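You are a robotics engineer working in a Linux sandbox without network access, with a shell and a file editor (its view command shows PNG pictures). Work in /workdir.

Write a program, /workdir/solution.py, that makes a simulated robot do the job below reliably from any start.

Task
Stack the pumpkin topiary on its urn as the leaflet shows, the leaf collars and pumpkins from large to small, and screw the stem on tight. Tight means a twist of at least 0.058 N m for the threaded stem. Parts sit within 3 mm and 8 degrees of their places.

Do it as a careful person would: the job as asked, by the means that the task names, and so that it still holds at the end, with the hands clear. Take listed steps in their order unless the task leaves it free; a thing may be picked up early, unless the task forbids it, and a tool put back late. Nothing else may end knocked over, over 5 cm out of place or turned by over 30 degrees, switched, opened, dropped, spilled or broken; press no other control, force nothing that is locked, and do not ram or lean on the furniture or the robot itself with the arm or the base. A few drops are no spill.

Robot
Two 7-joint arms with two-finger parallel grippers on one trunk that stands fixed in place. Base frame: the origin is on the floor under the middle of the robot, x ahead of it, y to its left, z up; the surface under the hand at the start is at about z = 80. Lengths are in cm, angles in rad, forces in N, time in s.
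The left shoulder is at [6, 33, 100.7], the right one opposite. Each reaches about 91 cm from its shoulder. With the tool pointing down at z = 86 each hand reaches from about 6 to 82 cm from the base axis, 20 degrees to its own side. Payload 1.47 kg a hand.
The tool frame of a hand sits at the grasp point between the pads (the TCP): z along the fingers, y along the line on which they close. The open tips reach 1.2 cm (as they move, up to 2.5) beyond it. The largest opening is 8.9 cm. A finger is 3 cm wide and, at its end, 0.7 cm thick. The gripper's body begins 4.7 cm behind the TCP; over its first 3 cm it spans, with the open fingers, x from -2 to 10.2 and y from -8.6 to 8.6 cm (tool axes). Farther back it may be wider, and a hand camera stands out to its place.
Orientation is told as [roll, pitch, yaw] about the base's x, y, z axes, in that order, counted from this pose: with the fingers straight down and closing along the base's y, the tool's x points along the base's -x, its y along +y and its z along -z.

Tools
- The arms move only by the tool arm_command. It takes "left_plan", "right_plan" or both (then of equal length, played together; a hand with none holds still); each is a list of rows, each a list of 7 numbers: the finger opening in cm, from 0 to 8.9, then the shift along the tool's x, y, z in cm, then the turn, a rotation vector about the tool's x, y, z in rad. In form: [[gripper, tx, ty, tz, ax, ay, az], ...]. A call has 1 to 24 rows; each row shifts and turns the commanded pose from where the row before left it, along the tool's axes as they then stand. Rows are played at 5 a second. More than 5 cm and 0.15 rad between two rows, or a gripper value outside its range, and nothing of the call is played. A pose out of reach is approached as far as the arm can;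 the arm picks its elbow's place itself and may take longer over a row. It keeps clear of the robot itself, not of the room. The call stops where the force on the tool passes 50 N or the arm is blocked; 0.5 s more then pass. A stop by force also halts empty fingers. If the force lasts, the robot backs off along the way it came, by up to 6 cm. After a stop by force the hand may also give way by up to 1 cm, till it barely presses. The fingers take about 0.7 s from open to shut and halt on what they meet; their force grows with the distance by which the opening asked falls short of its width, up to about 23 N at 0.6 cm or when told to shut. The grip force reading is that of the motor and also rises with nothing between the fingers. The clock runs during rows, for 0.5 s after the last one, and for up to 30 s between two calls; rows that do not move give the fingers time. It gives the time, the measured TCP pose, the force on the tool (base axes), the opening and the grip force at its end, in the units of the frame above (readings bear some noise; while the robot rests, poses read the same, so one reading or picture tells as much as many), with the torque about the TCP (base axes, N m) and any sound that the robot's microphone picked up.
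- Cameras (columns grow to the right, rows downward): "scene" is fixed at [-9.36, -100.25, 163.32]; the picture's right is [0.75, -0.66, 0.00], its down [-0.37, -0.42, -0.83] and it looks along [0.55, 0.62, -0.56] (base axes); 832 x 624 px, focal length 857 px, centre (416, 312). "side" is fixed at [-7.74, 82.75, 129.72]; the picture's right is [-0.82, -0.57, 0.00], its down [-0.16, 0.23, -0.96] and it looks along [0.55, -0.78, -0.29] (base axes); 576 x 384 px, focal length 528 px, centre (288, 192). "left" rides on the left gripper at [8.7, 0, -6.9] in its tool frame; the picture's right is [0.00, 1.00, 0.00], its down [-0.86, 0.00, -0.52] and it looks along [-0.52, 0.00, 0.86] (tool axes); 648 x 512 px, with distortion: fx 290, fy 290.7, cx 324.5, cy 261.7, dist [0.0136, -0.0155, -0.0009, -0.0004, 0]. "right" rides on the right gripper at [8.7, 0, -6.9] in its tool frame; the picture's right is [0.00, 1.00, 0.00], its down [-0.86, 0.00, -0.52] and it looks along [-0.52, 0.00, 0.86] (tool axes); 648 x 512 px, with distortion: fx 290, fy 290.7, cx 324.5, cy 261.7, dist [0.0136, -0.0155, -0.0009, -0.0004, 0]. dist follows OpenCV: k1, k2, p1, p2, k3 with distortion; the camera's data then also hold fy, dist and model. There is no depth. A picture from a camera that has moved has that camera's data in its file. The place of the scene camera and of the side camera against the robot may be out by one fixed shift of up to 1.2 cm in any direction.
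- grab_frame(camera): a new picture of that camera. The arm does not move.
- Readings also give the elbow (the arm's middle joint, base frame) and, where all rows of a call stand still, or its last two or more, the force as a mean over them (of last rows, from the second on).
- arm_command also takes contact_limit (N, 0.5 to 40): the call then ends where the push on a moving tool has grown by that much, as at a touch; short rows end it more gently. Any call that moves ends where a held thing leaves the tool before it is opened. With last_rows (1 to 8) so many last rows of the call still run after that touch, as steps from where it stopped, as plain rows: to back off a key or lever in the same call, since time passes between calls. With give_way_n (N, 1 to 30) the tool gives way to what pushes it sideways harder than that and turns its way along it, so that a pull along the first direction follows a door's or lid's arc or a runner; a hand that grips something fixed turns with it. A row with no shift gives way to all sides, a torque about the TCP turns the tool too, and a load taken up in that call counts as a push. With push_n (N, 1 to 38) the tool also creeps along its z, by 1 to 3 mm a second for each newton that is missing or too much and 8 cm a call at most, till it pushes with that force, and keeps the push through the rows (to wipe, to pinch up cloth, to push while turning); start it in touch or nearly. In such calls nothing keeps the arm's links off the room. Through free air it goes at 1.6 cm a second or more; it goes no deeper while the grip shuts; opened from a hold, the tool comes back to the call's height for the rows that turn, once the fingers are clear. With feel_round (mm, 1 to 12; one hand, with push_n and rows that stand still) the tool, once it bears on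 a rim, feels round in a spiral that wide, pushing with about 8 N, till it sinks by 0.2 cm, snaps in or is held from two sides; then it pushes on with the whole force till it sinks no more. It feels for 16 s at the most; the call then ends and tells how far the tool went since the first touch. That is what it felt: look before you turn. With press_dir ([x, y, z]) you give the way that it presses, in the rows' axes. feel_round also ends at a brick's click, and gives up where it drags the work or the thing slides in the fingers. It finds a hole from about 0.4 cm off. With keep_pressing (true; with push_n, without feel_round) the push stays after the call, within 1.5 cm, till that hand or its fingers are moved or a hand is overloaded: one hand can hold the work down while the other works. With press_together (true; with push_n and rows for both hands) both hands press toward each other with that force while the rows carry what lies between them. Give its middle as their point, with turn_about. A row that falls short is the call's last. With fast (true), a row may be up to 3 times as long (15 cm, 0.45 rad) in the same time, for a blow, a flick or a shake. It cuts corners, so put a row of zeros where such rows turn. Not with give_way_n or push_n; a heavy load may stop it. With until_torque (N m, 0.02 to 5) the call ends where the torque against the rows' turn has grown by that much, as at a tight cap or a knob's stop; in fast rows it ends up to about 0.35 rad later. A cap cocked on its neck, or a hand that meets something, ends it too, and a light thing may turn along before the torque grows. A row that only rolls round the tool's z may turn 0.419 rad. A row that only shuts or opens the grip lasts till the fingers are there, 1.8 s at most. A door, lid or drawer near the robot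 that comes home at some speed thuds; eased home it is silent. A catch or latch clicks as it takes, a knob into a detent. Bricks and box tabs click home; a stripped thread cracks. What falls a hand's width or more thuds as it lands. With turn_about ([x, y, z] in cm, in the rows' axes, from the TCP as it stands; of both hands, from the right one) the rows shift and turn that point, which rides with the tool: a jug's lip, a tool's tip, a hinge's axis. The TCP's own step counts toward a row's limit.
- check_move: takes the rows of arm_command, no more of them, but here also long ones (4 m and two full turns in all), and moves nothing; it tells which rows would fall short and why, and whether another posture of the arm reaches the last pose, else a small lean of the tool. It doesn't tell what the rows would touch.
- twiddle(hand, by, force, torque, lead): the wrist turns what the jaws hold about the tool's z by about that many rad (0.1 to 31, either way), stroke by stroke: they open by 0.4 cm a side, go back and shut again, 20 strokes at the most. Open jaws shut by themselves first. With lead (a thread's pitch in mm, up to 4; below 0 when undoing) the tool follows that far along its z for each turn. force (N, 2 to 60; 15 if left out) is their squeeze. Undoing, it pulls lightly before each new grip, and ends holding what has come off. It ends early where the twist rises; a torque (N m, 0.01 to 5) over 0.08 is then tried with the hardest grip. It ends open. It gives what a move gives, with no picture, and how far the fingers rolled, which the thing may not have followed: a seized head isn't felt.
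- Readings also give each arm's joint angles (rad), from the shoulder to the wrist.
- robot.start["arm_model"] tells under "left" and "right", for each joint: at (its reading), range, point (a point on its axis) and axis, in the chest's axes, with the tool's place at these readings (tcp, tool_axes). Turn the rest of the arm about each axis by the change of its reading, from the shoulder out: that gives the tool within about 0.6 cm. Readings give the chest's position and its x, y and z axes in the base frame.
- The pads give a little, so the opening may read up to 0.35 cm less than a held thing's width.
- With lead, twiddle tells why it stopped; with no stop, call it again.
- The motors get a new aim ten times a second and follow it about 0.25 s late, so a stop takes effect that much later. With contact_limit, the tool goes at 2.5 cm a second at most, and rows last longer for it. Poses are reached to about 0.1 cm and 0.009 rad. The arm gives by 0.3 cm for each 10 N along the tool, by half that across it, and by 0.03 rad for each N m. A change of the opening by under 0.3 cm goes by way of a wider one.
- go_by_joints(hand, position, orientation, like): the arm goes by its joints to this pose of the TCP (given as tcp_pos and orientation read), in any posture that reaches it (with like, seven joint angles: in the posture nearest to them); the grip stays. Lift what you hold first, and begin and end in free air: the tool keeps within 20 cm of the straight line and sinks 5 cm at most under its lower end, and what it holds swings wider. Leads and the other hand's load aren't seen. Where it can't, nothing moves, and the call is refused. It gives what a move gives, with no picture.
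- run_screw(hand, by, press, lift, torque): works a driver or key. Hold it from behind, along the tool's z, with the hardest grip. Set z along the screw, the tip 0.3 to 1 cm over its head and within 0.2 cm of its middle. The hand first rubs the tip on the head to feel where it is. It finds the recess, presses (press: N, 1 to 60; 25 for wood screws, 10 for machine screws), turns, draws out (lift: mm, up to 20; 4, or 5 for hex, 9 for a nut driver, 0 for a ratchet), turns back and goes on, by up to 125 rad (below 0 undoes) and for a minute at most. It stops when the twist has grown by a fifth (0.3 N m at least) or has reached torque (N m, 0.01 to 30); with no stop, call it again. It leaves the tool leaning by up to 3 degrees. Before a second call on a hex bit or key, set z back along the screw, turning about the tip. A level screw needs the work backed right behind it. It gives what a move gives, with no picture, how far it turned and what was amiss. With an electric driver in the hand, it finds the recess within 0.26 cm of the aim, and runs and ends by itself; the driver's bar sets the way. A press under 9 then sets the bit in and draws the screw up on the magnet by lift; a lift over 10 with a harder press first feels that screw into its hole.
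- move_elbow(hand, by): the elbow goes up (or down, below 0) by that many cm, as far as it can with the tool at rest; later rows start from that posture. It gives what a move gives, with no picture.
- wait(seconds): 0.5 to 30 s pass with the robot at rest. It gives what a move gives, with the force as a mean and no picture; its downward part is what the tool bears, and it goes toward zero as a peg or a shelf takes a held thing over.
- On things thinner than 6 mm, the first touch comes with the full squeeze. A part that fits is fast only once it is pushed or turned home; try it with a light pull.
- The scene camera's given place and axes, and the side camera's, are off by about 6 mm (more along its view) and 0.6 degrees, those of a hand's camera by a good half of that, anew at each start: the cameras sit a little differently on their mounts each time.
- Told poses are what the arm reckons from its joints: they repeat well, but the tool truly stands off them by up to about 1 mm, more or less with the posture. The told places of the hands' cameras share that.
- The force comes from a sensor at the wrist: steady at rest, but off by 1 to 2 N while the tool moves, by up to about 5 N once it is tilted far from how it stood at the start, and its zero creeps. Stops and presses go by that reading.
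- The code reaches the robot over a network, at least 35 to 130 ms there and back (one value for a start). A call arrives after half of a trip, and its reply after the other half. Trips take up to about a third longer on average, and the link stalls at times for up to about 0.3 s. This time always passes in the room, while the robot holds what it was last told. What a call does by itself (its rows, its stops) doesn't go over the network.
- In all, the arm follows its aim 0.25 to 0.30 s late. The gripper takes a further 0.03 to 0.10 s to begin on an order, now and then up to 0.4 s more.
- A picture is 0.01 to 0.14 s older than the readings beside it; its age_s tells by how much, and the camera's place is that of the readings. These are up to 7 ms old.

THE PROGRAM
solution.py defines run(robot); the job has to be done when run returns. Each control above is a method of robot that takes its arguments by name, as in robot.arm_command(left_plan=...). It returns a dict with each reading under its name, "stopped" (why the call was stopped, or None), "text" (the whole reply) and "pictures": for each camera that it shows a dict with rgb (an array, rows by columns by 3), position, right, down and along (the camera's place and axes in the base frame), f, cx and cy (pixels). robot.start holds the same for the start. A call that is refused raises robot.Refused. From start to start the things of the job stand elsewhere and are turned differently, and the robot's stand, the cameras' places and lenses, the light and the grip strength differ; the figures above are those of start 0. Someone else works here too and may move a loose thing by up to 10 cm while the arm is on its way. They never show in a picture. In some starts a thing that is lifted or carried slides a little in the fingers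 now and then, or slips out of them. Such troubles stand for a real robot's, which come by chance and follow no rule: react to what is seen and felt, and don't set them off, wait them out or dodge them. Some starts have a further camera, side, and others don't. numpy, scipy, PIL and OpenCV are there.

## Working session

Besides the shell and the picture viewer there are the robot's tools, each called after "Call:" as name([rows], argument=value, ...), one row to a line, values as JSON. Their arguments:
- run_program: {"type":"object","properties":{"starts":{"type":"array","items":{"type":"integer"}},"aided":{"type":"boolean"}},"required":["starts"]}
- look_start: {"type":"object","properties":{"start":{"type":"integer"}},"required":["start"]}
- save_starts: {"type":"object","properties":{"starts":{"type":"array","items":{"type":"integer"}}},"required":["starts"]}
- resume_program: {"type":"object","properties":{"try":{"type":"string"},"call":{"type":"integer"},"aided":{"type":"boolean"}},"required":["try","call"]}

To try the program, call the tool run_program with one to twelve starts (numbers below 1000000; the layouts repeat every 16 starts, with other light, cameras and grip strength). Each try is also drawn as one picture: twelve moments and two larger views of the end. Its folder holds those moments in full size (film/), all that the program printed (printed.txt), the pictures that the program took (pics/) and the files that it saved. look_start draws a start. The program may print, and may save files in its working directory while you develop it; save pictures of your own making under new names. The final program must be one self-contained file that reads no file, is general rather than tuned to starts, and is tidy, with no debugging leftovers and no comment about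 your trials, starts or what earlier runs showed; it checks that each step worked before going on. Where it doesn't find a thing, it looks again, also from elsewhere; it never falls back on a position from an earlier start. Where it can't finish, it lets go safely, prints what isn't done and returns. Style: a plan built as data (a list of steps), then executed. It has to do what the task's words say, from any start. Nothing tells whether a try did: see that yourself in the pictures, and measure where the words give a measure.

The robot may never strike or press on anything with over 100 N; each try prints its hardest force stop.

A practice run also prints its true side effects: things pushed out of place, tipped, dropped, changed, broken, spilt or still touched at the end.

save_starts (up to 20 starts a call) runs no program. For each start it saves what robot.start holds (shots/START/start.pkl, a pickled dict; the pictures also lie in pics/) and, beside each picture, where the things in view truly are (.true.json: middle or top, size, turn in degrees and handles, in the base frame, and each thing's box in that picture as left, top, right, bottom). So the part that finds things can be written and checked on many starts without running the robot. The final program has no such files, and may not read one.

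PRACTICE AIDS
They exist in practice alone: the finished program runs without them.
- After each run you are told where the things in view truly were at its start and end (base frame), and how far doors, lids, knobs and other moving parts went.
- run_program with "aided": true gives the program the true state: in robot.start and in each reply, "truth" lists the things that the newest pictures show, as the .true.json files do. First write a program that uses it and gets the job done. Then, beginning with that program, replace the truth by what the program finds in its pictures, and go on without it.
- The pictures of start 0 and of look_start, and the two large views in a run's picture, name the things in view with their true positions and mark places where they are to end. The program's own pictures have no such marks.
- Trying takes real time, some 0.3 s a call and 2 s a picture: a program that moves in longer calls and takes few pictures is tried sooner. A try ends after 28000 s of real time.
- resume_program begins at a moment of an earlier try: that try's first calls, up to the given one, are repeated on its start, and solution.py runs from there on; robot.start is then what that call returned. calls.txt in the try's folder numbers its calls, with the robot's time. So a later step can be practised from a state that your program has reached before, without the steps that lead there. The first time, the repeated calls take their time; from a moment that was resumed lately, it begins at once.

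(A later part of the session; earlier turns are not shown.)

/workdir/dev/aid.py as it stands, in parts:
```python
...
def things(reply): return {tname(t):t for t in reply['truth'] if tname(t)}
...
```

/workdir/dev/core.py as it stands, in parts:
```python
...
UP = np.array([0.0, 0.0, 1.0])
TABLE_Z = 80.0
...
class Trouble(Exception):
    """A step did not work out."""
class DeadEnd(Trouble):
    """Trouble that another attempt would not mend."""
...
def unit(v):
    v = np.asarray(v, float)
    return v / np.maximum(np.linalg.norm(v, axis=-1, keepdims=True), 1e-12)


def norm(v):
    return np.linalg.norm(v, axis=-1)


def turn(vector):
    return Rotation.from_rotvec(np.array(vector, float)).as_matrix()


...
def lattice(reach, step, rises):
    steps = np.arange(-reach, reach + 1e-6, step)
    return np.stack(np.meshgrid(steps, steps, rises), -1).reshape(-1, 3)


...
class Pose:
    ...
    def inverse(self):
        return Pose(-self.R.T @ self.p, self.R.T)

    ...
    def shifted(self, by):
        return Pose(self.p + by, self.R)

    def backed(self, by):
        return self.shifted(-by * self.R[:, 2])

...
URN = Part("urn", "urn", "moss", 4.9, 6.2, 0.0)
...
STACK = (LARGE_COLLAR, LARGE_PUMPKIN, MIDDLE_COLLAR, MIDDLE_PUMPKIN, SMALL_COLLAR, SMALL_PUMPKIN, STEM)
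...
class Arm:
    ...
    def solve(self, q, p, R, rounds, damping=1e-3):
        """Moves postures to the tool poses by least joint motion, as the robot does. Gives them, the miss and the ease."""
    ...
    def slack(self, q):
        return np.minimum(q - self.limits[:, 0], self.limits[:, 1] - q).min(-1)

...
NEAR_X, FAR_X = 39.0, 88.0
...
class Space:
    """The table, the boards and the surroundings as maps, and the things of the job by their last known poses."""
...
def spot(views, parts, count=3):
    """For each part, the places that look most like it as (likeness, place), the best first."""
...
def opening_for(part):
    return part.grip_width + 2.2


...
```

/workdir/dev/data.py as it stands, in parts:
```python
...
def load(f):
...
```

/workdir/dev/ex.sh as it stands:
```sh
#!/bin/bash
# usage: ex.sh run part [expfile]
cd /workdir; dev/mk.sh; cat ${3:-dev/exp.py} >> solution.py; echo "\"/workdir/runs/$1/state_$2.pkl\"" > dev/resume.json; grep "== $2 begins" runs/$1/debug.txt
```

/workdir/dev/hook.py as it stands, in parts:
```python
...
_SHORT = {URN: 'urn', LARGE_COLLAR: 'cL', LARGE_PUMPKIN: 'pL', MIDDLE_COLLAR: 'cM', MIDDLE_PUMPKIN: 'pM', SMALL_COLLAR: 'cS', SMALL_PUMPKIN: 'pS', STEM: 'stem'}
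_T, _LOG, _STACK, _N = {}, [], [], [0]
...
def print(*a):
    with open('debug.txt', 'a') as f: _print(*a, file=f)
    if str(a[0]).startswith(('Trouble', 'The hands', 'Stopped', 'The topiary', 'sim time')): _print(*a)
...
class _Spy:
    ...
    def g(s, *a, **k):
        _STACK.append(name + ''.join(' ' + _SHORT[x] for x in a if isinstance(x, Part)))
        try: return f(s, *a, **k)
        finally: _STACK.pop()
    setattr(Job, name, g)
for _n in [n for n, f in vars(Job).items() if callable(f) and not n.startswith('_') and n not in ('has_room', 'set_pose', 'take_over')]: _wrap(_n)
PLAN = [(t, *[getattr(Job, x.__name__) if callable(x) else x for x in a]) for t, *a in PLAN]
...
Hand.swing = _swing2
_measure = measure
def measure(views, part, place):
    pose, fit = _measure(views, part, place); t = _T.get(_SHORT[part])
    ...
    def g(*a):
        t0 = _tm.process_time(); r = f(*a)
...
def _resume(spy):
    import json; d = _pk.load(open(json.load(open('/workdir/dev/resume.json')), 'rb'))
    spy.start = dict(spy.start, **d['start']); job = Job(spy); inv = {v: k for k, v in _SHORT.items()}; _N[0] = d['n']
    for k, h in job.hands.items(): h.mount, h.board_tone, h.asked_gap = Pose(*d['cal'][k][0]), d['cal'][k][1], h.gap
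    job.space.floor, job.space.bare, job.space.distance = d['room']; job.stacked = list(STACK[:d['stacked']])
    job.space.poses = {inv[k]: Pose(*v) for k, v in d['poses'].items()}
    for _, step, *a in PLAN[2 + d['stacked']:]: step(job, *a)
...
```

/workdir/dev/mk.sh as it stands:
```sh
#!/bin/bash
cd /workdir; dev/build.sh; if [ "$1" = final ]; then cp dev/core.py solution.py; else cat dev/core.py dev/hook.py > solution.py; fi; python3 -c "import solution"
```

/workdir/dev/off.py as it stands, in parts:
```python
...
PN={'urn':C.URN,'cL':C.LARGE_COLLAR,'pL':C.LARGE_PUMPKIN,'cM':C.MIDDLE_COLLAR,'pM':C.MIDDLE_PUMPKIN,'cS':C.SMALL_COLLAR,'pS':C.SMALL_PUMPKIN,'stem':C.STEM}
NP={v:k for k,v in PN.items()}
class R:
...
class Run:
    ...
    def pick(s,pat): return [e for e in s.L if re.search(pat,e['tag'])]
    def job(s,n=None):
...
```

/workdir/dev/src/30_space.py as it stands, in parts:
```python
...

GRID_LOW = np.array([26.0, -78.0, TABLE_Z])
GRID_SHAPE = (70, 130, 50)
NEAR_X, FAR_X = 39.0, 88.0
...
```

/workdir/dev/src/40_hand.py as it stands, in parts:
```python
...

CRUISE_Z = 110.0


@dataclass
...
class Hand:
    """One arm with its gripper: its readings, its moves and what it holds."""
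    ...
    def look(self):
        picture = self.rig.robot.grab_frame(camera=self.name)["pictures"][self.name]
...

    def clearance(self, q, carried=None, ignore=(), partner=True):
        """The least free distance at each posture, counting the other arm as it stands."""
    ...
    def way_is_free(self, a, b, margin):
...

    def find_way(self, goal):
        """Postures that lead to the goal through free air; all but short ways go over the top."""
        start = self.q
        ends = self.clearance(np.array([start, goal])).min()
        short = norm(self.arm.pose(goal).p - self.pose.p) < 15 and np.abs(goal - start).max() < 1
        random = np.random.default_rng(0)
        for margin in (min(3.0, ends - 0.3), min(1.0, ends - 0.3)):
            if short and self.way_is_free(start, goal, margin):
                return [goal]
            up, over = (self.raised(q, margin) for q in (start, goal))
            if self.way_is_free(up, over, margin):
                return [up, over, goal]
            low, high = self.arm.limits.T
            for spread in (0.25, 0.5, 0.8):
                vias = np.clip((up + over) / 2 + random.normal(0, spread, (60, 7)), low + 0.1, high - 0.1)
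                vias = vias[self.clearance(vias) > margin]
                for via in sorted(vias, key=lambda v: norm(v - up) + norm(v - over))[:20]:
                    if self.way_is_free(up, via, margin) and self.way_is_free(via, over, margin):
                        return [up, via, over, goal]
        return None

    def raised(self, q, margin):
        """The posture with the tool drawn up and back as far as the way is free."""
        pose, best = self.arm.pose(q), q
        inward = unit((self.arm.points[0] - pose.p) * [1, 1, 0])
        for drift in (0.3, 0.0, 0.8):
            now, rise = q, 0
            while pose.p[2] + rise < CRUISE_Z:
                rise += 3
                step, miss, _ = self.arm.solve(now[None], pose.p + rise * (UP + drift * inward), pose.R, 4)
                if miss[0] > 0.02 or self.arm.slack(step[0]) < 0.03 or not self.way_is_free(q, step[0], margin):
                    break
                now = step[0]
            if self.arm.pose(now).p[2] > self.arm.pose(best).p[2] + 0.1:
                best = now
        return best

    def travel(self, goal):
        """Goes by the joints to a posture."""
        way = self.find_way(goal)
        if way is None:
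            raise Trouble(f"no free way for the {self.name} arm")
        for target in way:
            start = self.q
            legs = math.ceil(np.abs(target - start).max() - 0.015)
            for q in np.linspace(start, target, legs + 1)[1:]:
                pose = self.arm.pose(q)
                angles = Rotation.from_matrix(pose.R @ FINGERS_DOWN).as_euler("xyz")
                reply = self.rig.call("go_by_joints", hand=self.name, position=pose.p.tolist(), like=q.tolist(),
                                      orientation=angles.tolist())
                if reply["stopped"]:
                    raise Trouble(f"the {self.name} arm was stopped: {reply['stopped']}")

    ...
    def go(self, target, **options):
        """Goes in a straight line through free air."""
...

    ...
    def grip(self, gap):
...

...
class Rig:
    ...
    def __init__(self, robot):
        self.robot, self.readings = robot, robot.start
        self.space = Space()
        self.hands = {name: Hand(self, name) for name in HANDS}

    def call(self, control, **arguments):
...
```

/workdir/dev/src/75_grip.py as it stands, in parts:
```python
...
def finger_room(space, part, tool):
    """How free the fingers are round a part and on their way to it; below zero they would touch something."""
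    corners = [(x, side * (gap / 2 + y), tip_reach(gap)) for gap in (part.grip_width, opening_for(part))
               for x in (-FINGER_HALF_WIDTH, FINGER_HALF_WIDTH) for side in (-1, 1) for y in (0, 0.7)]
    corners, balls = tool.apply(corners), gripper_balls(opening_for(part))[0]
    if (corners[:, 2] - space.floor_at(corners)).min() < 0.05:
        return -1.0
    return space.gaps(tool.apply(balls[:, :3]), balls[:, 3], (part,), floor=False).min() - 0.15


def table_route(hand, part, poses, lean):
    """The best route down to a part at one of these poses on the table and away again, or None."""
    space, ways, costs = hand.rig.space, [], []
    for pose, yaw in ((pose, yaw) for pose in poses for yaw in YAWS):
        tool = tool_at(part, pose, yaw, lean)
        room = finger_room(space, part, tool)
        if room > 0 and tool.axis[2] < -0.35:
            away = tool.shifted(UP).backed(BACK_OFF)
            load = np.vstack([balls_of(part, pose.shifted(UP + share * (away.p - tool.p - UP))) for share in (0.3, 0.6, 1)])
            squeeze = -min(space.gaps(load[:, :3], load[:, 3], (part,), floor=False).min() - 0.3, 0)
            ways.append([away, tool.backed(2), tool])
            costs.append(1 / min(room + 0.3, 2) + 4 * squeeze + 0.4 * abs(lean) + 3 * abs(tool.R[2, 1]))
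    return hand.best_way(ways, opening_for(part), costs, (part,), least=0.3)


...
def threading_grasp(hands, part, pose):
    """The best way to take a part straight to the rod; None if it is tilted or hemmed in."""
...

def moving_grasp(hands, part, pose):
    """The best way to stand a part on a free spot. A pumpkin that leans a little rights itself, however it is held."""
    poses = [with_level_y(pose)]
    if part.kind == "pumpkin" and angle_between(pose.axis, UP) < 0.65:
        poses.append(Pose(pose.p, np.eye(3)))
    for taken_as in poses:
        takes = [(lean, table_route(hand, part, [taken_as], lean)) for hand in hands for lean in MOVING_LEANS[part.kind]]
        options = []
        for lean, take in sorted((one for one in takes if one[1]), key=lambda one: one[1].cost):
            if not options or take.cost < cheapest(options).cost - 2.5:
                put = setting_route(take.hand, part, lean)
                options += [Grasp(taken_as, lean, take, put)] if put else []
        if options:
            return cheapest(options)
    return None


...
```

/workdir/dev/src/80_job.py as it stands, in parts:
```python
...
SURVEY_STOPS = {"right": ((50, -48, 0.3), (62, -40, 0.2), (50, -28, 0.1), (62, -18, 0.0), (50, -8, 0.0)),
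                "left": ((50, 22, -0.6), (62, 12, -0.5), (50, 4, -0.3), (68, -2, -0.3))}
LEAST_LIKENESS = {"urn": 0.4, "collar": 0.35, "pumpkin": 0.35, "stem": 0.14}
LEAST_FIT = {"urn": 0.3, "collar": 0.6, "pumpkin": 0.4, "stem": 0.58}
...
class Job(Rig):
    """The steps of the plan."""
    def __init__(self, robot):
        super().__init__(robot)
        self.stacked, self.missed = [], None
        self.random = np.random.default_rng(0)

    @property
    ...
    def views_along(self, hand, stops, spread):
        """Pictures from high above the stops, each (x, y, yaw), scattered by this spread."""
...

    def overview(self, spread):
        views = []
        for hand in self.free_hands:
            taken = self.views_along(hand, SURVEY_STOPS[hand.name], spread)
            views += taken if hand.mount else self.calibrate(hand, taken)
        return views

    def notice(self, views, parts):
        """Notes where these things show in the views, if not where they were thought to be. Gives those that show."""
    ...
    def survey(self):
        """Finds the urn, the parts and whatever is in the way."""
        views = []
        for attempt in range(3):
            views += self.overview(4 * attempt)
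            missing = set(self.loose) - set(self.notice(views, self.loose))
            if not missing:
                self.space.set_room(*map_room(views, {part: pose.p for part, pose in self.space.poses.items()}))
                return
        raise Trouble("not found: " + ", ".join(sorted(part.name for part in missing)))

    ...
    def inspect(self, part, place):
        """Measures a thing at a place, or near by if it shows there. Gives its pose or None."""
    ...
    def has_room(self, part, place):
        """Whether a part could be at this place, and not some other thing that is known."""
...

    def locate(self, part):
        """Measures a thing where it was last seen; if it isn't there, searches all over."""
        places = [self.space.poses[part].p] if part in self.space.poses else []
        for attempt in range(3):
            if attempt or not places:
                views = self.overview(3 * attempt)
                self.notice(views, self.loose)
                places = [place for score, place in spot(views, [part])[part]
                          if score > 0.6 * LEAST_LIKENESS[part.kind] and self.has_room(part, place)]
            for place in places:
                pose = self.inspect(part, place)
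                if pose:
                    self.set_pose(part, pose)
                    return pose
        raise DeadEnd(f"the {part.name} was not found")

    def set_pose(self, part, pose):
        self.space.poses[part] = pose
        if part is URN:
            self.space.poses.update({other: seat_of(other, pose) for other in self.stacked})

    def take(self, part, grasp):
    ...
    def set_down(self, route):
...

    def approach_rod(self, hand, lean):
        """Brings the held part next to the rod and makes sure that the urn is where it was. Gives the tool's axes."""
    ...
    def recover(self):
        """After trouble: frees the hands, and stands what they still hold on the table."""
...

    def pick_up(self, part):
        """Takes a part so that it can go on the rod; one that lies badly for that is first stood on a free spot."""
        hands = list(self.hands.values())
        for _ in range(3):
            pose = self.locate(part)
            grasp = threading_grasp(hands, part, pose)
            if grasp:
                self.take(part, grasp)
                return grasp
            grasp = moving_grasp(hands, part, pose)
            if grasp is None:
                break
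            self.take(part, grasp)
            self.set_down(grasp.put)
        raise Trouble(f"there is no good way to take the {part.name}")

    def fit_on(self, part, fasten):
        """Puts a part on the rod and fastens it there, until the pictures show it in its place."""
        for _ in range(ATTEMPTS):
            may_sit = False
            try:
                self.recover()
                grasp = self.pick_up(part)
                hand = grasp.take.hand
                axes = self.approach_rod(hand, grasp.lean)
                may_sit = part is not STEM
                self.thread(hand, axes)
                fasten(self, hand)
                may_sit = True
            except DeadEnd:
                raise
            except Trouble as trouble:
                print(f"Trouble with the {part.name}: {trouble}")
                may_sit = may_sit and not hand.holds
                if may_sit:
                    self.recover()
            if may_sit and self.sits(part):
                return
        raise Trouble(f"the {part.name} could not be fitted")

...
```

```bash
cd /workdir && cp -r dev/src dev/src_bak1 && python3 - <<'E'
import re
p='dev/src/40_hand.py'; s=open(p).read()
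s=s.replace('''CRUISE_Z = 110.0
''','''CRUISE_Z = 110.0
CARRY_ZS = (91.0, 97.0, 103.0)
''')
a=s.index('    def find_way'); b=s.index('    def travel')
s=s[:a]+'''    def find_way(self, goal):
        """Postures that lead to the goal through free air. A part is carried as low as can be, so that it can't fall far;
        all other ways but short ones go over the top."""
        start = self.q
        ends = self.clearance(np.array([start, goal])).min()
        short = norm(self.arm.pose(goal).p - self.pose.p) < 15 and np.abs(goal - start).max() < 1
        random = np.random.default_rng(0)
        for margin in (min(3.0, ends - 0.3), min(1.0, ends - 0.3)):
            if short and self.way_is_free(start, goal, margin):
                return [goal]
            for height in CARRY_ZS if self.part else ():
                up, over = (self.levelled(q, height, margin) for q in (start, goal))
                if self.way_is_free(up, over, 2.5):
                    return [up, over, goal]
            up, over = (self.levelled(q, max(CRUISE_Z, self.arm.pose(q).p[2]), margin) for q in (start, goal))
            if self.way_is_free(up, over, margin):
                return [up, over, goal]
            low, high = self.arm.limits.T
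            for spread in (0.25, 0.5, 0.8):
                vias = np.clip((up + over) / 2 + random.normal(0, spread, (60, 7)), low + 0.1, high - 0.1)
                vias = vias[self.clearance(vias) > margin]
                for via in sorted(vias, key=lambda v: norm(v - up) + norm(v - over))[:20]:
                    if self.way_is_free(up, via, margin) and self.way_is_free(via, over, margin):
                        return [up, via, over, goal]
        return None

    def levelled(self, q, height, margin):
        """The posture with the tool drawn back, and up or down to this height, as far as the way is free."""
        pose, best = self.arm.pose(q), q
        rise = height - pose.p[2]
        back = unit((self.arm.points[0] - pose.p if rise > 0 else pose.R[:, 0]) * [1, 1, 0])
        margin = margin if rise > 0 else max(margin, 2.5)
        for drift in (0.3, 0.0, 0.8):
            now = q
            for by in np.linspace(0, rise, math.ceil(abs(rise) / 3) + 1)[1:]:
                step, miss, _ = self.arm.solve(now[None], pose.p + by * UP + abs(by) * drift * back, pose.R, 4)
                if miss[0] > 0.02 or self.arm.slack(step[0]) < 0.03 or not self.way_is_free(q, step[0], margin):
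                    break
                now = step[0]
            if abs(self.arm.pose(now).p[2] - height) < abs(self.arm.pose(best).p[2] - height) - 0.1:
                best = now
        return best

'''+s[b:]
open(p,'w').write(s)

p='dev/src/30_space.py'; s=open(p).read()
s=s.replace("GRID_LOW = np.array([26.0, -78.0, TABLE_Z])\nGRID_SHAPE = (70, 130, 50)","GRID_LOW = np.array([20.0, -78.0, TABLE_Z])\nGRID_SHAPE = (76, 130, 50)")
open(p,'w').write(s)

p='dev/src/80_job.py'; s=open(p).read()
s=s.replace('''LEAST_LIKENESS =''','''FRINGE_STOPS = {"right": ((36, -14, 0.0), (36, -34, 0.2), (36, -54, 0.3), (54, -64, -0.2)),
                "left": ((36, 6, 0.0), (36, 26, -0.4), (54, 38, 0.0), (74, 14, -0.3))}
LEAST_LIKENESS =''',1)
s=s.replace('''    def overview(self, spread):
        views = []
        for hand in self.free_hands:
            taken = self.views_along(hand, SURVEY_STOPS[hand.name], spread)''','''    def overview(self, stops, spread):
        views = []
        for hand in self.free_hands:
            taken = self.views_along(hand, stops[hand.name], spread)''')
s=s.replace('''        for attempt in range(3):
            views += self.overview(4 * attempt)
''','''        for stops, spread in SEARCHES:
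            views += self.overview(stops, spread)
''')
s=s.replace('''LEAST_LIKENESS =''','''SEARCHES = ((SURVEY_STOPS, 0), (FRINGE_STOPS, 0), (SURVEY_STOPS, 6), (FRINGE_STOPS, 4))
LEAST_LIKENESS =''',1)
a=s.index('    def locate'); b=s.index('    def set_pose')
s=s[:a]+'''    def likely_places(self, part):
        """Where a thing was last seen, and then the places that look like it in a search all over."""
        if part in self.space.poses:
            yield self.space.poses[part].p
        for stops, spread in SEARCHES:
            views = self.overview(stops, spread)
            if stops is SURVEY_STOPS:
                self.notice(views, self.loose)
            for score, place in spot(views, [part])[part]:
                if score > 0.6 * LEAST_LIKENESS[part.kind] and self.has_room(part, place):
                    yield place

    def locate(self, part):
        """Finds a thing and measures it."""
        for place in self.likely_places(part):
            pose = self.inspect(part, place)
            if pose:
                self.set_pose(part, pose)
                return pose
        raise DeadEnd(f"the {part.name} was not found")

'''+s[b:]
open(p,'w').write(s)
p='dev/hook.py'; s=open(p).read()
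s=s.replace("'has_room', 'set_pose', 'take_over')","'has_room', 'set_pose', 'take_over', 'likely_places')")
s=s.replace("job.space.floor, job.space.bare, job.space.distance = d['room'];","k = GRID_SHAPE[0] - len(d['room'][1]); job.space.floor, job.space.bare, job.space.distance = [np.concatenate([np.repeat(m[:1], k * f, 0), m]) for m, f in zip(d['room'], (4, 1, 1))];")
s=s.replace("_measure = measure\n","""_find_way = Hand.find_way
def _find_way2(s, goal):
    t0 = _tm.process_time(); w = _find_way(s, goal)
    if s.part and w: print(f'    #{_N[0]} carry', s.pose.p, *[s.arm.pose(q).p for q in w], 'top %.0f' % max(s.arm.pose(q).p[2] for q in np.linspace(w[0], w[max(0, len(w) - 2)], 12)), 'dq %.1f' % np.abs(goal - s.q).max(), f'{_tm.process_time() - t0:.1f}s')
    return w
Hand.find_way = _find_way2
_measure = measure
""")
open(p,'w').write(s)
E
cat > dev/exp_drop.py <<'E'

def _resume(spy):
    import json; d = _pk.load(open(json.load(open('/workdir/dev/resume.json')), 'rb'))
    spy.start = dict(spy.start, **d['start']); job = Job(spy); inv = {v: k for k, v in _SHORT.items()}; _N[0] = d['n']
    for k, h in job.hands.items(): h.mount, h.board_tone, h.asked_gap = Pose(*d['cal'][k][0]), d['cal'][k][1], h.gap
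    k = GRID_SHAPE[0] - len(d['room'][1]); job.space.floor, job.space.bare, job.space.distance = [np.concatenate([np.repeat(m[:1], k * f, 0), m]) for m, f in zip(d['room'], (4, 1, 1))]; job.stacked = list(STACK[:d['stacked']])
    job.space.poses = {inv[k]: Pose(*v) for k, v in d['poses'].items()}
    experiment(job, spy)
E
cp dev/exp_drop.py dev/exp_head.py
cat >> dev/exp_drop.py <<'E'
def experiment(job, spy):
    rng = np.random.default_rng(1)
    for rnd in range(2):
        for part in STACK:
            n = _SHORT[part]
            if part.kind == 'collar' and _T[n]['tilt'] > 60: continue
            try:
                job.recover(); g = job.pick_up(part); hand = g.take.hand
                job.approach_rod(hand, g.lean)
                p = hand.pose.backed(3).shifted(UP)
                tilt = rng.uniform(0.15, 0.5)
                hand.go(Pose(p.p, p.R @ turn([0, tilt, 0])))
                at = (hand.pose @ hand.held).p
                hand.grip(opening_for(part) - 1.5)
                job.call('wait', seconds=3); hand.look(); spy.grab_frame(camera='scene')
                print('DROP', n, 'from', at, 'tilt %.0f' % np.degrees(tilt), '->', _T[n]['centre'], 'tilt', _T[n]['tilt'], 'rolled %.1f' % norm((_T[n]['centre'] - at)[:2]))
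            except Trouble as t:
                print('Trouble', n, t)
E
dev/ex.sh 029_start57 cL dev/exp_drop.py
```

```text
== cL begins after call 58
```

Call:
resume_program(try="runs/029_start57", call=58, aided=true)

```text
start 57: the program ran to its end; ended at 907 s after 479 calls; force stops 0; side effects: tp pumpkin teal is still touched; picture: runs/030_start57/film.png
truly, at the start (base frame, cm): topiary urn middle [60.3, -21.8, 91.5], turned -88.0 degrees; leaf collar middle [56.1, -58.2, 81.2], turned 132.0 degrees; large topiary pumpkin middle [49.0, 10.1, 82.7], turned -6.0 degrees; leaf collar middle [47.5, -14.0, 80.8], turned 84.0 degrees; middle-sized topiary pumpkin middle [60.5, 3.0, 82.8], turned -101.0 degrees; leaf collar middle [44.8, -33.2, 81.4], turned 60.0 degrees; small topiary pumpkin middle [45.8, -22.9, 81.6], turned -115.0 degrees; threaded stem middle [69.0, -18.3, 81.7], turned -60.0 degrees; mini pumpkin middle [51.7, 23.0, 83.6], turned 118.0 degrees; topiary pumpkin board middle [59.7, 0.1, 80.4], turned -93.0 degrees; mini pumpkin middle [58.0, 24.5, 83.6], turned -5.0 degrees; wooden crate middle [55.0, 31.0, 85.5], turned 0.0 degrees; tall foam gourd middle [57.0, 31.7, 87.5], turned -76.0 degrees; topiary collar board middle [55.4, -43.8, 80.4], turned -102.0 degrees
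truly, at the end (base frame, cm): topiary urn middle [60.3, -21.8, 91.5], turned -88.0 degrees; leaf collar middle [49.0, -20.3, 80.8], turned -166.0 degrees; large topiary pumpkin middle [52.0, -6.5, 83.1], turned -25.0 degrees; leaf collar middle [48.0, -13.7, 80.8], turned 66.0 degrees; middle-sized topiary pumpkin middle [53.9, -12.3, 81.9], turned 137.0 degrees; leaf collar middle [71.3, -9.5, 80.9], turned 83.0 degrees; small topiary pumpkin middle [-0.9, -24.4, 76.0], turned 54.0 degrees; threaded stem middle [70.3, -11.8, 80.9], turned 38.0 degrees; topiary pumpkin board middle [59.7, 0.1, 80.4], turned -93.0 degrees; topiary leaflet middle [83.8, -20.4, 93.3], turned -91.0 degrees; mini pumpkin middle [72.7, 23.0, 83.6], turned -47.0 degrees; mini pumpkin middle [58.0, 24.5, 83.6], turned -5.0 degrees; mini pumpkin middle [79.0, 24.5, 83.6], turned 141.0 degrees; mini pumpkin middle [51.7, 23.0, 83.6], turned 118.0 degrees; lantern door middle [96.1, -8.2, 92.6], turned to 0.0 degrees (shut 0.0, open 120.0); short battery candle middle [91.0, 18.0, 84.9], turned 0.0 degrees
truly, parts that move: lantern door turns from 0 (shut) to 120 (open) degrees: 0 at the start, 0 to 0 on the way, 0 at the end; middle bench drawer slides from 0 (shut) to 360 (open) mm: 0 at the start, 0 to 0 on the way, 0 at the end; right bench drawer slides from 0 (shut) to 360 (open) mm: 0 at the start, 0 to 0 on the way, 0 at the end; left bench drawer slides from 0 (shut) to 360 (open) mm: 0 at the start, 0 to 0 on the way, 0 at the end
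Trouble pL the large pumpkin is no longer there
Trouble cM there is no good way to take the middle leaf collar
Trouble cL there is no good way to take the large leaf collar
Trouble cM there is no good way to take the middle leaf collar
Trouble stem there is no good way to take the stem
sim time 906.9 calls 537 pics 111 cpu 75
```

```bash
cd /workdir; grep -E "DROP|carry|Trouble|measured|_grasp" runs/030_start57/debug.txt | cut -c1-230
```

```text
  #66 measured cL [ 56.14 -57.95  81.16] tilt 7 fit 1.00 | err [ 0.04  0.25 -0.04] tilt 10
  threading_grasp None 0.0s
  moving_grasp right lean 0.35 cost 2.0+2.0 to [ 57.88 -40.79  84.15] 1.2s
    #75 carry [ 56.09 -56.62  90.43] [ 55.88 -56.63  91.  ] [ 56.79 -39.01  91.  ] [ 56.85 -39.01  90.79] top 91 dq 0.6 0.0s
  #88 measured cL [ 58.02 -41.02  81.61] tilt 2 fit 1.00 | err [-0.08  0.28 -0.09] tilt 0
  threading_grasp right lean 0.66 cost 2.5+2.6 to [ 59.62 -21.33  89.28] 1.3s
    #99 carry [ 55.92 -37.32  89.81] [ 53.79 -37.2   97.  ] [ 47.28 -18.17  97.  ] [ 50.93 -19.14 109.58] top 97 dq 0.9 0.2s
DROP cL from [ 48.81 -18.56 110.23] tilt 19 -> [49.5, -18.3, 82.1] tilt 22 rolled 0.7
  #117 measured pL [48.68 10.18 82.74] tilt 25 fit 0.71 | err [-0.32  0.08  0.04] tilt 25
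  threading_grasp None 0.0s
  moving_grasp right lean -0.65 cost 3.0+2.0 to [ 59.9  -40.18  83.98] 1.3s
    #126 carry [48.59  8.13 90.22] [ 44.33   3.97 110.  ] [ 52.12 -42.15 110.  ] [ 58.08 -43.33  89.75] top 110 dq 0.8 0.3s
  #140 measured pL [ 59.95 -39.99  83.14] tilt 1 fit 0.65 | err [-0.05  0.31  0.04] tilt 0
  threading_grasp right lean 0.66 cost 2.6+3.4 to [ 59.87 -21.54  90.68] 1.3s
Trouble pL the large pumpkin is no longer there
  #154 measured cM [ 47.35 -13.84  80.7 ] tilt 3 fit 0.98 | err [-0.15  0.16 -0.1 ] tilt 0
  threading_grasp None 1.1s
  moving_grasp None 0.1s
Trouble cM there is no good way to take the middle leaf collar
  #162 measured pM [60.29  3.14 82.79] tilt 1 fit 0.63 | err [-0.21  0.14 -0.01] tilt 0
  threading_grasp right lean 0.66 cost 2.6+2.0 to [ 59.66 -21.35  96.72] 1.3s
    #174 carry [56.3   4.28 89.79] [56.01  4.11 91.  ] [ 49.51 -11.03  91.  ] [ 53.42 -14.93 109.42] top 91 dq 0.5 0.1s
DROP pM from [ 52.07 -13.51 111.42] tilt 28 -> [54.8, 15.1, 82.5] tilt 61 rolled 28.7
  #192 measured cS [ 44.69 -32.98  81.34] tilt 15 fit 1.00 | err [-0.11  0.22 -0.06] tilt 16
  threading_grasp None 0.0s
  moving_grasp right lean 0.35 cost 2.1+1.9 to [ 48.88 -47.79  84.15] 1.5s
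    #205 carry [ 44.89 -33.    90.75] [ 44.79 -32.98  91.  ] [ 47.79 -45.99  91.  ] [ 47.85 -46.01  90.79] top 91 dq 2.1 0.0s
  #220 measured cS [ 48.95 -47.91  81.54] tilt 2 fit 0.99 | err [ 0.05  0.19 -0.16] tilt 0
  threading_grasp right lean 0.55 cost 2.1+1.8 to [ 59.66 -21.48 100.7 ] 1.4s
    #231 carry [ 47.08 -44.79  90.17] [ 46.82 -44.68  91.  ] [ 46.59 -17.98  91.  ] [ 51.98 -19.42 109.6 ] top 91 dq 0.7 0.1s
DROP cS from [ 50.32 -18.96 110.47] tilt 11 -> [50.6, -19.3, 82.4] tilt 0 rolled 0.4
  #249 measured pS [ 45.54 -22.89  81.64] tilt 2 fit 0.83 | err [-0.16  0.11  0.04] tilt 0
  threading_grasp right lean 0.55 cost 3.9+1.4 to [ 59.48 -21.43 102.22] 1.1s
    #263 carry [ 42.87 -25.61  89.34] [ 42.31 -25.69  91.  ] [ 50.09 -31.58  91.  ] [ 54.02 -27.66 109.52] top 92 dq 0.7 0.1s
DROP pS from [ 52.8  -28.95 111.41] tilt 28 -> [37.0, -30.5, 82.1] tilt 118 rolled 15.9
  #284 measured stem [ 68.92 -18.24  81.73] tilt 3 fit 0.95 | err [-0.08  0.06  0.03] tilt 0
  threading_grasp right lean 0.3 cost 3.1+1.9 to [ 58.52 -20.69 110.43] 2.4s
    #293 carry [ 69.46 -16.    90.56] [ 69.33 -16.04  91.  ] [ 49.74 -15.62  91.  ] [ 54.73 -18.51 110.23] top 94 dq 1.2 0.1s
DROP stem from [ 53.87 -18.   111.92] tilt 15 -> [72.4, -9.7, 80.9] tilt 95 rolled 20.3
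  #312 measured cL [ 48.01 -20.26  80.85] tilt 1 fit 1.00 | err [-0.19  0.14  0.05] tilt 1
  threading_grasp None 1.1s
  moving_grasp None 0.1s
Trouble cL there is no good way to take the large leaf collar
  #320 measured pL [ 57.97 -38.43  82.86] tilt 63 fit 0.00 | err [ 5.27 -1.23 -0.24] tilt 0
  #326 measured pL [ 52.6  -36.91  83.17] tilt 1 fit 0.66 | err [-0.1   0.29  0.07] tilt 0
  threading_grasp right lean 0.66 cost 2.5+3.4 to [ 59.87 -21.54  90.68] 1.5s
    #337 carry [ 50.63 -33.53  89.69] [ 50.24 -33.52  91.  ] [ 45.91 -17.8   91.  ] [ 51.24 -19.22 109.38] top 91 dq 0.9 0.1s
DROP pL from [ 49.44 -18.69 111.84] tilt 17 -> [52.8, -8.0, 83.1] tilt 180 rolled 11.2
  #355 measured cM [ 47.29 -13.51  80.7 ] tilt 4 fit 1.00 | err [-0.11  0.09 -0.1 ] tilt 0
  threading_grasp None 1.1s
  moving_grasp None 0.1s
Trouble cM there is no good way to take the middle leaf collar
  #364 measured pM [ 50.9  -12.33  81.12] tilt 78 fit 0.00 | err [ -3.9  -27.43  -1.38] tilt 61
  #418 measured pM [54.53 15.21 82.52] tilt 67 fit 0.82 | err [-0.27  0.11  0.02] tilt 61
  threading_grasp None 0.0s
  moving_grasp right lean -0.65 cost 3.4+2.1 to [ 58.76 -45.41  84.02] 0.7s
    #431 carry [55.09 11.34 89.59] [ 50.51   7.15 110.  ] [ 51.15 -46.78 110.  ] [ 56.95 -48.55  89.8 ] top 110 dq 3.7 0.4s
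  #448 measured pM [ 58.98 -44.95  82.86] tilt 1 fit 0.67 | err [-0.12  0.25  0.06] tilt 0
  threading_grasp right lean 0.66 cost 2.5+2.0 to [ 59.61 -21.47  96.72] 1.3s
    #459 carry [ 60.05 -40.95  89.75] [ 53.99 -40.09 110.  ] [ 55.21 -13.5  110.  ] [ 55.37 -13.44 109.42] top 110 dq 0.5 0.3s
DROP pM from [ 54.44 -11.77 111.51] tilt 25 -> [52.7, -12.7, 81.9] tilt 180 rolled 2.0
  #477 measured pS [ 36.86 -30.39  81.99] tilt 70 fit 0.98 | err [-0.14  0.11 -0.11] tilt 118
  threading_grasp None 0.0s
  moving_grasp right lean -0.95 cost 2.3+2.3 to [ 51.2  -38.8   83.91] 0.5s
    #490 carry [ 39.32 -29.77  90.33] [ 39.13 -29.84  91.  ] [ 46.99 -42.08  91.  ] [ 47.75 -42.25  88.4 ] top 91 dq 2.2 0.0s
  #508 measured pS [ 51.92 -37.76  82.59] tilt 2 fit 0.77 | err [-0.08  0.24  0.09] tilt 180
  threading_grasp right lean 0.3 cost 1.9+1.5 to [ 59.8  -21.52 102.12] 1.3s
    #517 carry [ 50.13 -36.76  90.88] [ 50.02 -36.78  91.  ] [ 48.96 -18.61  91.  ] [ 54.3  -20.04 109.42] top 91 dq 0.6 0.1s
DROP pS from [ 53.16 -19.68 111.78] tilt 17 -> [-0.9, -24.4, 76.0] tilt 84 rolled 54.3
  #537 measured stem [71.32 -8.64 81.03] tilt 82 fit 0.68 | err [1.02 3.16 0.13] tilt 95
  threading_grasp None 0.0s
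  moving_grasp None 0.0s
Trouble stem there is no good way to take the stem
```

View /workdir/runs/030_start57/film.png

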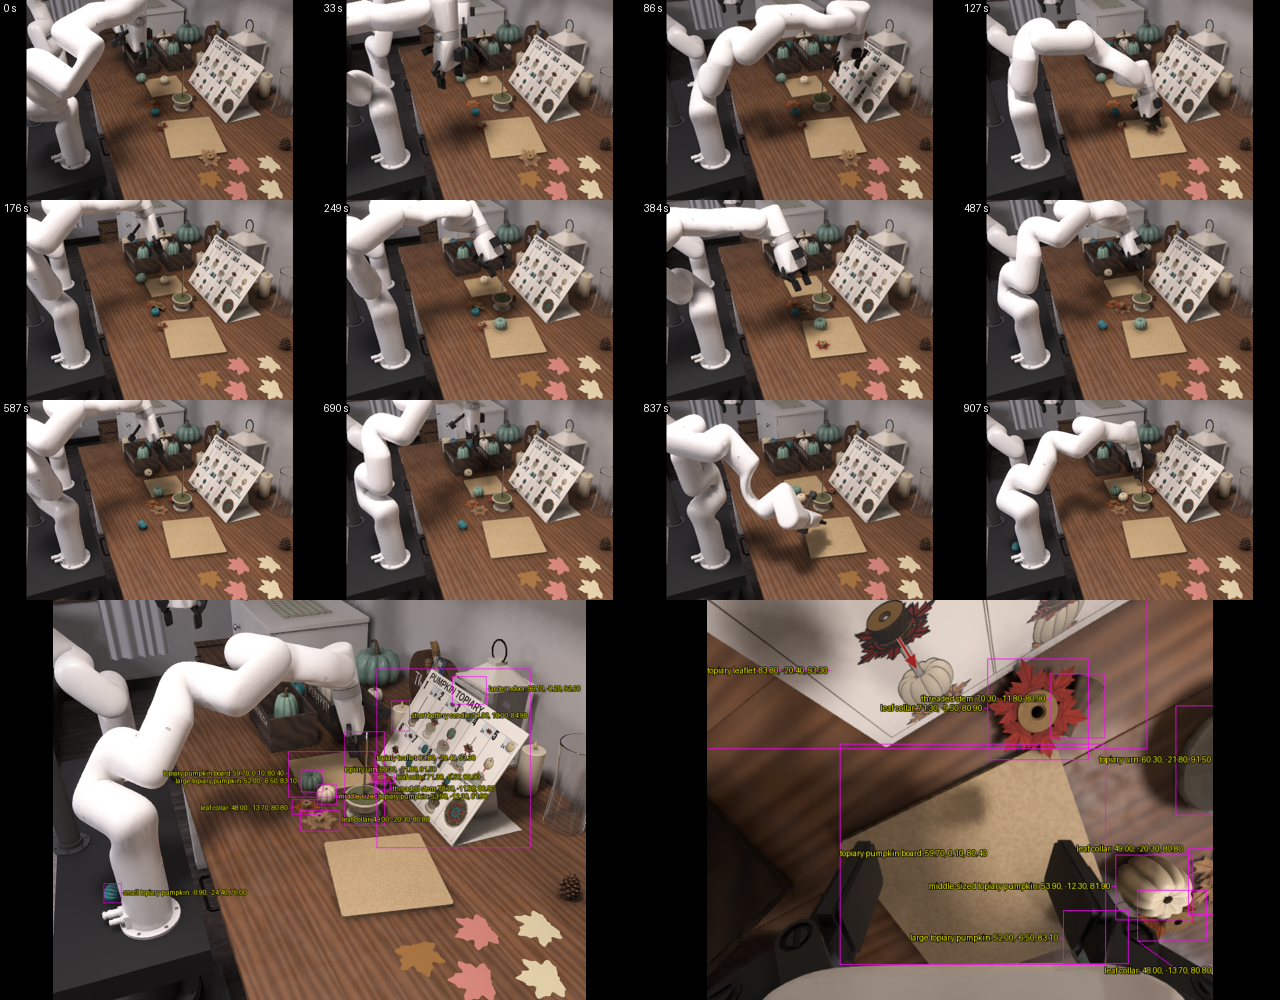

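```bash
cd /workdir && python3 - <<'E'
p='dev/src/40_hand.py'; s=open(p).read()
a=s.index('    def find_way'); b=s.index('    def levelled')
s=s[:a]+'''    def find_way(self, goal):
        """Postures that lead to the goal through free air. A part is carried as low as can be, so that it can't fall far;
        all other ways but short ones go over the top."""
        start = self.q
        ends = self.clearance(np.array([start, goal])).min()
        short = norm(self.arm.pose(goal).p - self.pose.p) < 15 and np.abs(goal - start).max() < 1
        for margin in (min(3.0, ends - 0.3), min(1.0, ends - 0.3)):
            if short and self.way_is_free(start, goal, margin):
                return [goal]
            for height in CARRY_ZS if self.part else ():
                up, over = (self.levelled(q, height, margin) for q in (start, goal))
                way = self.way_through(up, self.level_vias((up + over) / 2, height), over, 2.5)
                if way:
                    return [*way, goal]
            up, over = (self.levelled(q, max(CRUISE_Z, self.arm.pose(q).p[2]), margin) for q in (start, goal))
            for spread in (0.25, 0.5, 0.8):
                way = self.way_through(up, (up + over) / 2 + self.rig.random.normal(0, spread, (60, 7)), over, margin)
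                if way:
                    return [*way, goal]
        return None

    def way_through(self, a, vias, b, margin):
        """The free way between two postures: straight, or else through the nearest of the vias that serves."""
        if self.way_is_free(a, b, margin):
            return [a, b]
        vias = vias[(self.clearance(vias) > margin) & (self.arm.slack(vias) > 0.1)]
        for via in sorted(vias, key=lambda v: norm(v - a) + norm(v - b))[:20]:
            if self.way_is_free(a, via, margin) and self.way_is_free(via, b, margin):
                return [a, via, b]
        return None

    def level_vias(self, q, height):
        """Postures like this one, with the tool at this height round about and well over the table."""
        pose = self.arm.pose(q)
        places = pose.p * (1, 1, 0) + lattice(16, 4, [height])
        places = places[places[:, 0] > NEAR_X]
        vias, miss, _ = self.arm.solve(np.tile(q, (len(places), 1)), places, pose.R, 6)
        return np.vstack([q, vias[miss < 0.01]])

'''+s[b:]
s=s.replace('''        self.space = Space()
''','''        self.space, self.random = Space(), np.random.default_rng(0)
''')
open(p,'w').write(s)

p='dev/src/80_job.py'; s=open(p).read()
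s=s.replace('''        self.random = np.random.default_rng(0)
''','')
a=s.index('    def pick_up'); b=s.index('    def fit_on')
s=s[:a]+'''    def stand_aside(self, part, pose, overlap=0.0):
        """Stands a part upright on a free spot. Tells whether there was a way to do that."""
        grasp = moving_grasp(self.hands.values(), part, pose, overlap)
        if grasp:
            self.take(part, grasp)
            self.set_down(grasp.put)
        return bool(grasp)

    def neighbours(self, part):
        """The loose parts close to this one, the nearest first."""
        poses = self.space.poses
        gaps = {other: norm(poses[other].p - poses[part].p) - other.radius - part.radius
                for other in self.loose if other in poses and other not in (URN, part)}
        return sorted((other for other in gaps if gaps[other] < 3), key=gaps.get)

    def pick_up(self, part):
        """Takes a part so that it can go on the rod. One that lies badly for that is first stood on a free spot. If it is
        hemmed in, a neighbour is moved away, or at last the fingers edge their way in."""
        for _ in range(5):
            pose = self.locate(part)
            grasp = threading_grasp(self.hands.values(), part, pose)
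            if grasp:
                self.take(part, grasp)
                return grasp
            if not (self.stand_aside(part, pose)
                    or any(self.stand_aside(other, self.locate(other)) for other in self.neighbours(part))
                    or any(self.stand_aside(part, pose, overlap) for overlap in (0.4, 0.8, 1.4))):
                break
        raise Trouble(f"there is no good way to take the {part.name}")

'''+s[b:]
open(p,'w').write(s)

p='dev/src/75_grip.py'; s=open(p).read()
s=s.replace('''        return -1.0
''','''        return -np.inf
''')
s=s.replace('''def table_route(hand, part, poses, lean):
    """The best route down to a part at one of these poses on the table and away again, or None."""''','''def table_route(hand, part, poses, lean, overlap=0.0):
    """The best route down to a part at one of these poses on the table and away again, or None.
    The fingers may reach by the overlap into the room kept round other things."""''')
s=s.replace("        room = finger_room(space, part, tool)\n","        room = finger_room(space, part, tool) + overlap\n")
s=s.replace("costs, (part,), least=0.3)","costs, (part,), least=0.3 - overlap / 2)")
s=s.replace("def moving_grasp(hands, part, pose):","def moving_grasp(hands, part, pose, overlap):")
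s=s.replace("table_route(hand, part, [taken_as], lean)) for hand","table_route(hand, part, [taken_as], lean, overlap)) for hand")
open(p,'w').write(s)
p='dev/hook.py'; s=open(p).read()
s=s.replace("'likely_places')","'likely_places', 'neighbours')")
open(p,'w').write(s)
E
grep -n "MOVING_LEANS\[" dev/src/75_grip.py; dev/mk.sh; cat > dev/t_carry.py <<'E'
import sys; sys.path.insert(0,'/workdir/dev')
from off import *
import time
for run in sys.argv[1:]:
    r=Run(run); j=r.job()
    e=r.pick('^fit_on')[0]; j.space.poses={PN[k]:C.Pose(*v) for k,v in e['poses'].items()}
    u=j.space.poses[C.URN]; j.set_pose(C.URN,C.Pose(np.array([*u.p[:2],86.]),np.eye(3)))
    for part in C.STACK:
        t=e['T'][NP[part]]; pose=C.Pose(np.array(t['centre'],float),np.eye(3)); j.space.poses[part]=pose
    for part in C.STACK:
        pose=j.space.poses[part]
        for kind,g in (('thread',C.threading_grasp(j.hands.values(),part,pose)),('move',C.moving_grasp(j.hands.values(),part,pose,0))):
            if not g: print(run,NP[part],kind,None); continue
            h=g.take.hand; rd=j.readings; old=dict(rd)
            rd[h.name+'_joint angles']=g.take.posture; P=h.arm.pose(g.take.posture); rd[h.name+'_tcp_pos']=P.p; rd[h.name+'_orientation']=C.Rotation.from_matrix(P.R@C.FINGERS_DOWN).as_euler('xyz'); rd[h.name+'_finger_gap']=part.grip_width
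            h.part,h.held=part,g.take.poses[-1].inverse()@g.pose; del j.space.poses[part]
            t0=time.time(); w=h.find_way(g.put.posture)
            if w:
                pts=[g.take.posture]+w[:-1] if len(w)>1 else [g.take.posture]+w
                tr=np.array([h.arm.pose(q).p for a,b in zip(pts,pts[1:]) for q in np.linspace(a,b,12)])
                print(run,NP[part],kind,h.name,len(w),'top %.0f low %.0f minx %.0f len %.0f dq %.1f %.1fs'%(tr[:,2].max(),tr[:,2].min(),tr[:,0].min(),C.norm(np.diff(tr,axis=0)).sum(),np.abs(g.put.posture-g.take.posture).max(),time.time()-t0))
            else: print(run,NP[part],kind,'NO WAY')
            h.part=None; j.space.poses[part]=pose; rd.update(old)
        j.stacked.append(part); j.set_pose(C.URN,j.space.poses[C.URN])
E
python3 dev/t_carry.py 029_start57 029_start60 029_start48 018_start35
```

```text
120:        takes = [(lean, table_route(hand, part, [taken_as], lean, overlap)) for hand in hands for lean in MOVING_LEANS[part.kind]]
029_start57 cL thread right 4 top 91 low 89 minx 46 len 39 dq 0.8 0.1s
029_start57 cL move right 1 top 91 low 90 minx 50 len 15 dq 0.6 0.0s
029_start57 pL thread left 3 top 91 low 89 minx 46 len 27 dq 1.3 0.1s
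029_start57 pL move left 3 top 91 low 90 minx 36 len 21 dq 1.0 0.0s
029_start57 cM thread right 3 top 91 low 89 minx 44 len 8 dq 0.9 0.1s
029_start57 cM move right 4 top 91 low 90 minx 47 len 35 dq 0.7 0.0s
029_start57 pM thread right 3 top 92 low 90 minx 46 len 25 dq 0.7 0.1s
029_start57 pM move left 3 top 92 low 91 minx 42 len 19 dq 0.8 0.0s
029_start57 cS thread right 3 top 91 low 91 minx 40 len 16 dq 0.7 0.0s
029_start57 cS move right 3 top 92 low 90 minx 45 len 17 dq 0.6 0.0s
029_start57 pS thread right 3 top 91 low 90 minx 40 len 8 dq 0.8 0.1s
029_start57 pS move right 3 top 91 low 90 minx 45 len 17 dq 0.4 0.0s
029_start57 stem thread right 4 top 93 low 91 minx 39 len 34 dq 1.5 0.1s
029_start57 stem move right 4 top 93 low 91 minx 49 len 51 dq 2.1 0.1s
029_start60 cL thread right 4 top 91 low 90 minx 52 len 44 dq 0.7 0.1s
029_start60 cL move right 3 top 91 low 90 minx 63 len 17 dq 0.8 0.0s
029_start60 pL thread left 3 top 91 low 90 minx 51 len 26 dq 0.8 0.1s
029_start60 pL move left 1 top 91 low 90 minx 41 len 14 dq 0.4 0.0s
029_start60 cM thread right 3 top 92 low 89 minx 45 len 24 dq 0.9 0.1s
029_start60 cM move right 3 top 92 low 90 minx 47 len 20 dq 0.6 0.0s
029_start60 pM thread left 3 top 91 low 89 minx 46 len 11 dq 0.9 0.1s
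029_start60 pM move right 3 top 91 low 90 minx 50 len 24 dq 0.4 0.0s
029_start60 cS thread right 3 top 92 low 90 minx 49 len 42 dq 1.0 0.1s
029_start60 cS move right 3 top 91 low 90 minx 51 len 19 dq 0.3 0.0s
029_start60 pS thread left 3 top 91 low 91 minx 47 len 17 dq 0.8 0.1s
029_start60 pS move left 3 top 92 low 91 minx 43 len 18 dq 0.7 0.0s
029_start60 stem thread left 3 top 91 low 89 minx 53 len 7 dq 1.1 0.1s
029_start60 stem move right 3 top 91 low 91 minx 56 len 19 dq 0.3 0.0s
029_start48 cL thread right 4 top 91 low 90 minx 51 len 41 dq 0.7 0.2s
029_start48 cL move right 3 top 91 low 91 minx 60 len 18 dq 0.6 0.0s
029_start48 pL thread right 3 top 91 low 89 minx 47 len 8 dq 1.1 0.1s
029_start48 pL move right 3 top 91 low 90 minx 49 len 26 dq 0.4 0.0s
029_start48 cM thread right 3 top 91 low 89 minx 49 len 23 dq 2.0 0.1s
029_start48 cM move right 3 top 92 low 90 minx 46 len 18 dq 0.6 0.0s
029_start48 pM thread right 3 top 92 low 90 minx 50 len 21 dq 0.7 0.1s
029_start48 pM move left 1 top 91 low 91 minx 62 len 13 dq 0.6 0.0s
029_start48 cS thread right 3 top 91 low 91 minx 45 len 38 dq 0.7 0.0s
029_start48 cS move right 3 top 91 low 91 minx 54 len 17 dq 0.3 0.0s
029_start48 pS thread right 3 top 92 low 91 minx 45 len 24 dq 0.5 0.1s
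029_start48 pS move left 1 top 91 low 91 minx 50 len 13 dq 0.6 0.0s
029_start48 stem thread right 3 top 110 low 91 minx 46 len 28 dq 1.1 0.0s
029_start48 stem move right 3 top 91 low 91 minx 46 len 28 dq 0.6 0.0s
018_start35 cL thread right 4 top 92 low 90 minx 55 len 32 dq 1.0 0.1s
018_start35 cL move right 3 top 94 low 91 minx 41 len 35 dq 1.3 0.0s
018_start35 pL thread right 3 top 91 low 89 minx 53 len 8 dq 1.5 0.1s
018_start35 pL move right 3 top 92 low 90 minx 43 len 25 dq 0.6 0.0s
018_start35 cM thread right 4 top 91 low 89 minx 57 len 28 dq 3.3 0.1s
018_start35 cM move right 3 top 94 low 90 minx 40 len 31 dq 1.4 0.0s
018_start35 pM thread right 3 top 91 low 89 minx 45 len 21 dq 0.8 0.1s
018_start35 pM move left 3 top 91 low 90 minx 48 len 18 dq 0.6 0.0s
018_start35 cS thread right 3 top 91 low 91 minx 50 len 43 dq 0.8 0.1s
018_start35 cS move right 3 top 92 low 91 minx 43 len 22 dq 0.7 0.0s
018_start35 pS thread right 3 top 91 low 90 minx 50 len 18 dq 1.0 0.1s
018_start35 pS move right 3 top 92 low 90 minx 45 len 18 dq 0.5 0.0s
018_start35 stem thread right 3 top 92 low 89 minx 63 len 13 dq 4.2 0.1s
018_start35 stem move right 3 top 92 low 91 minx 48 len 18 dq 0.7 0.0s
```

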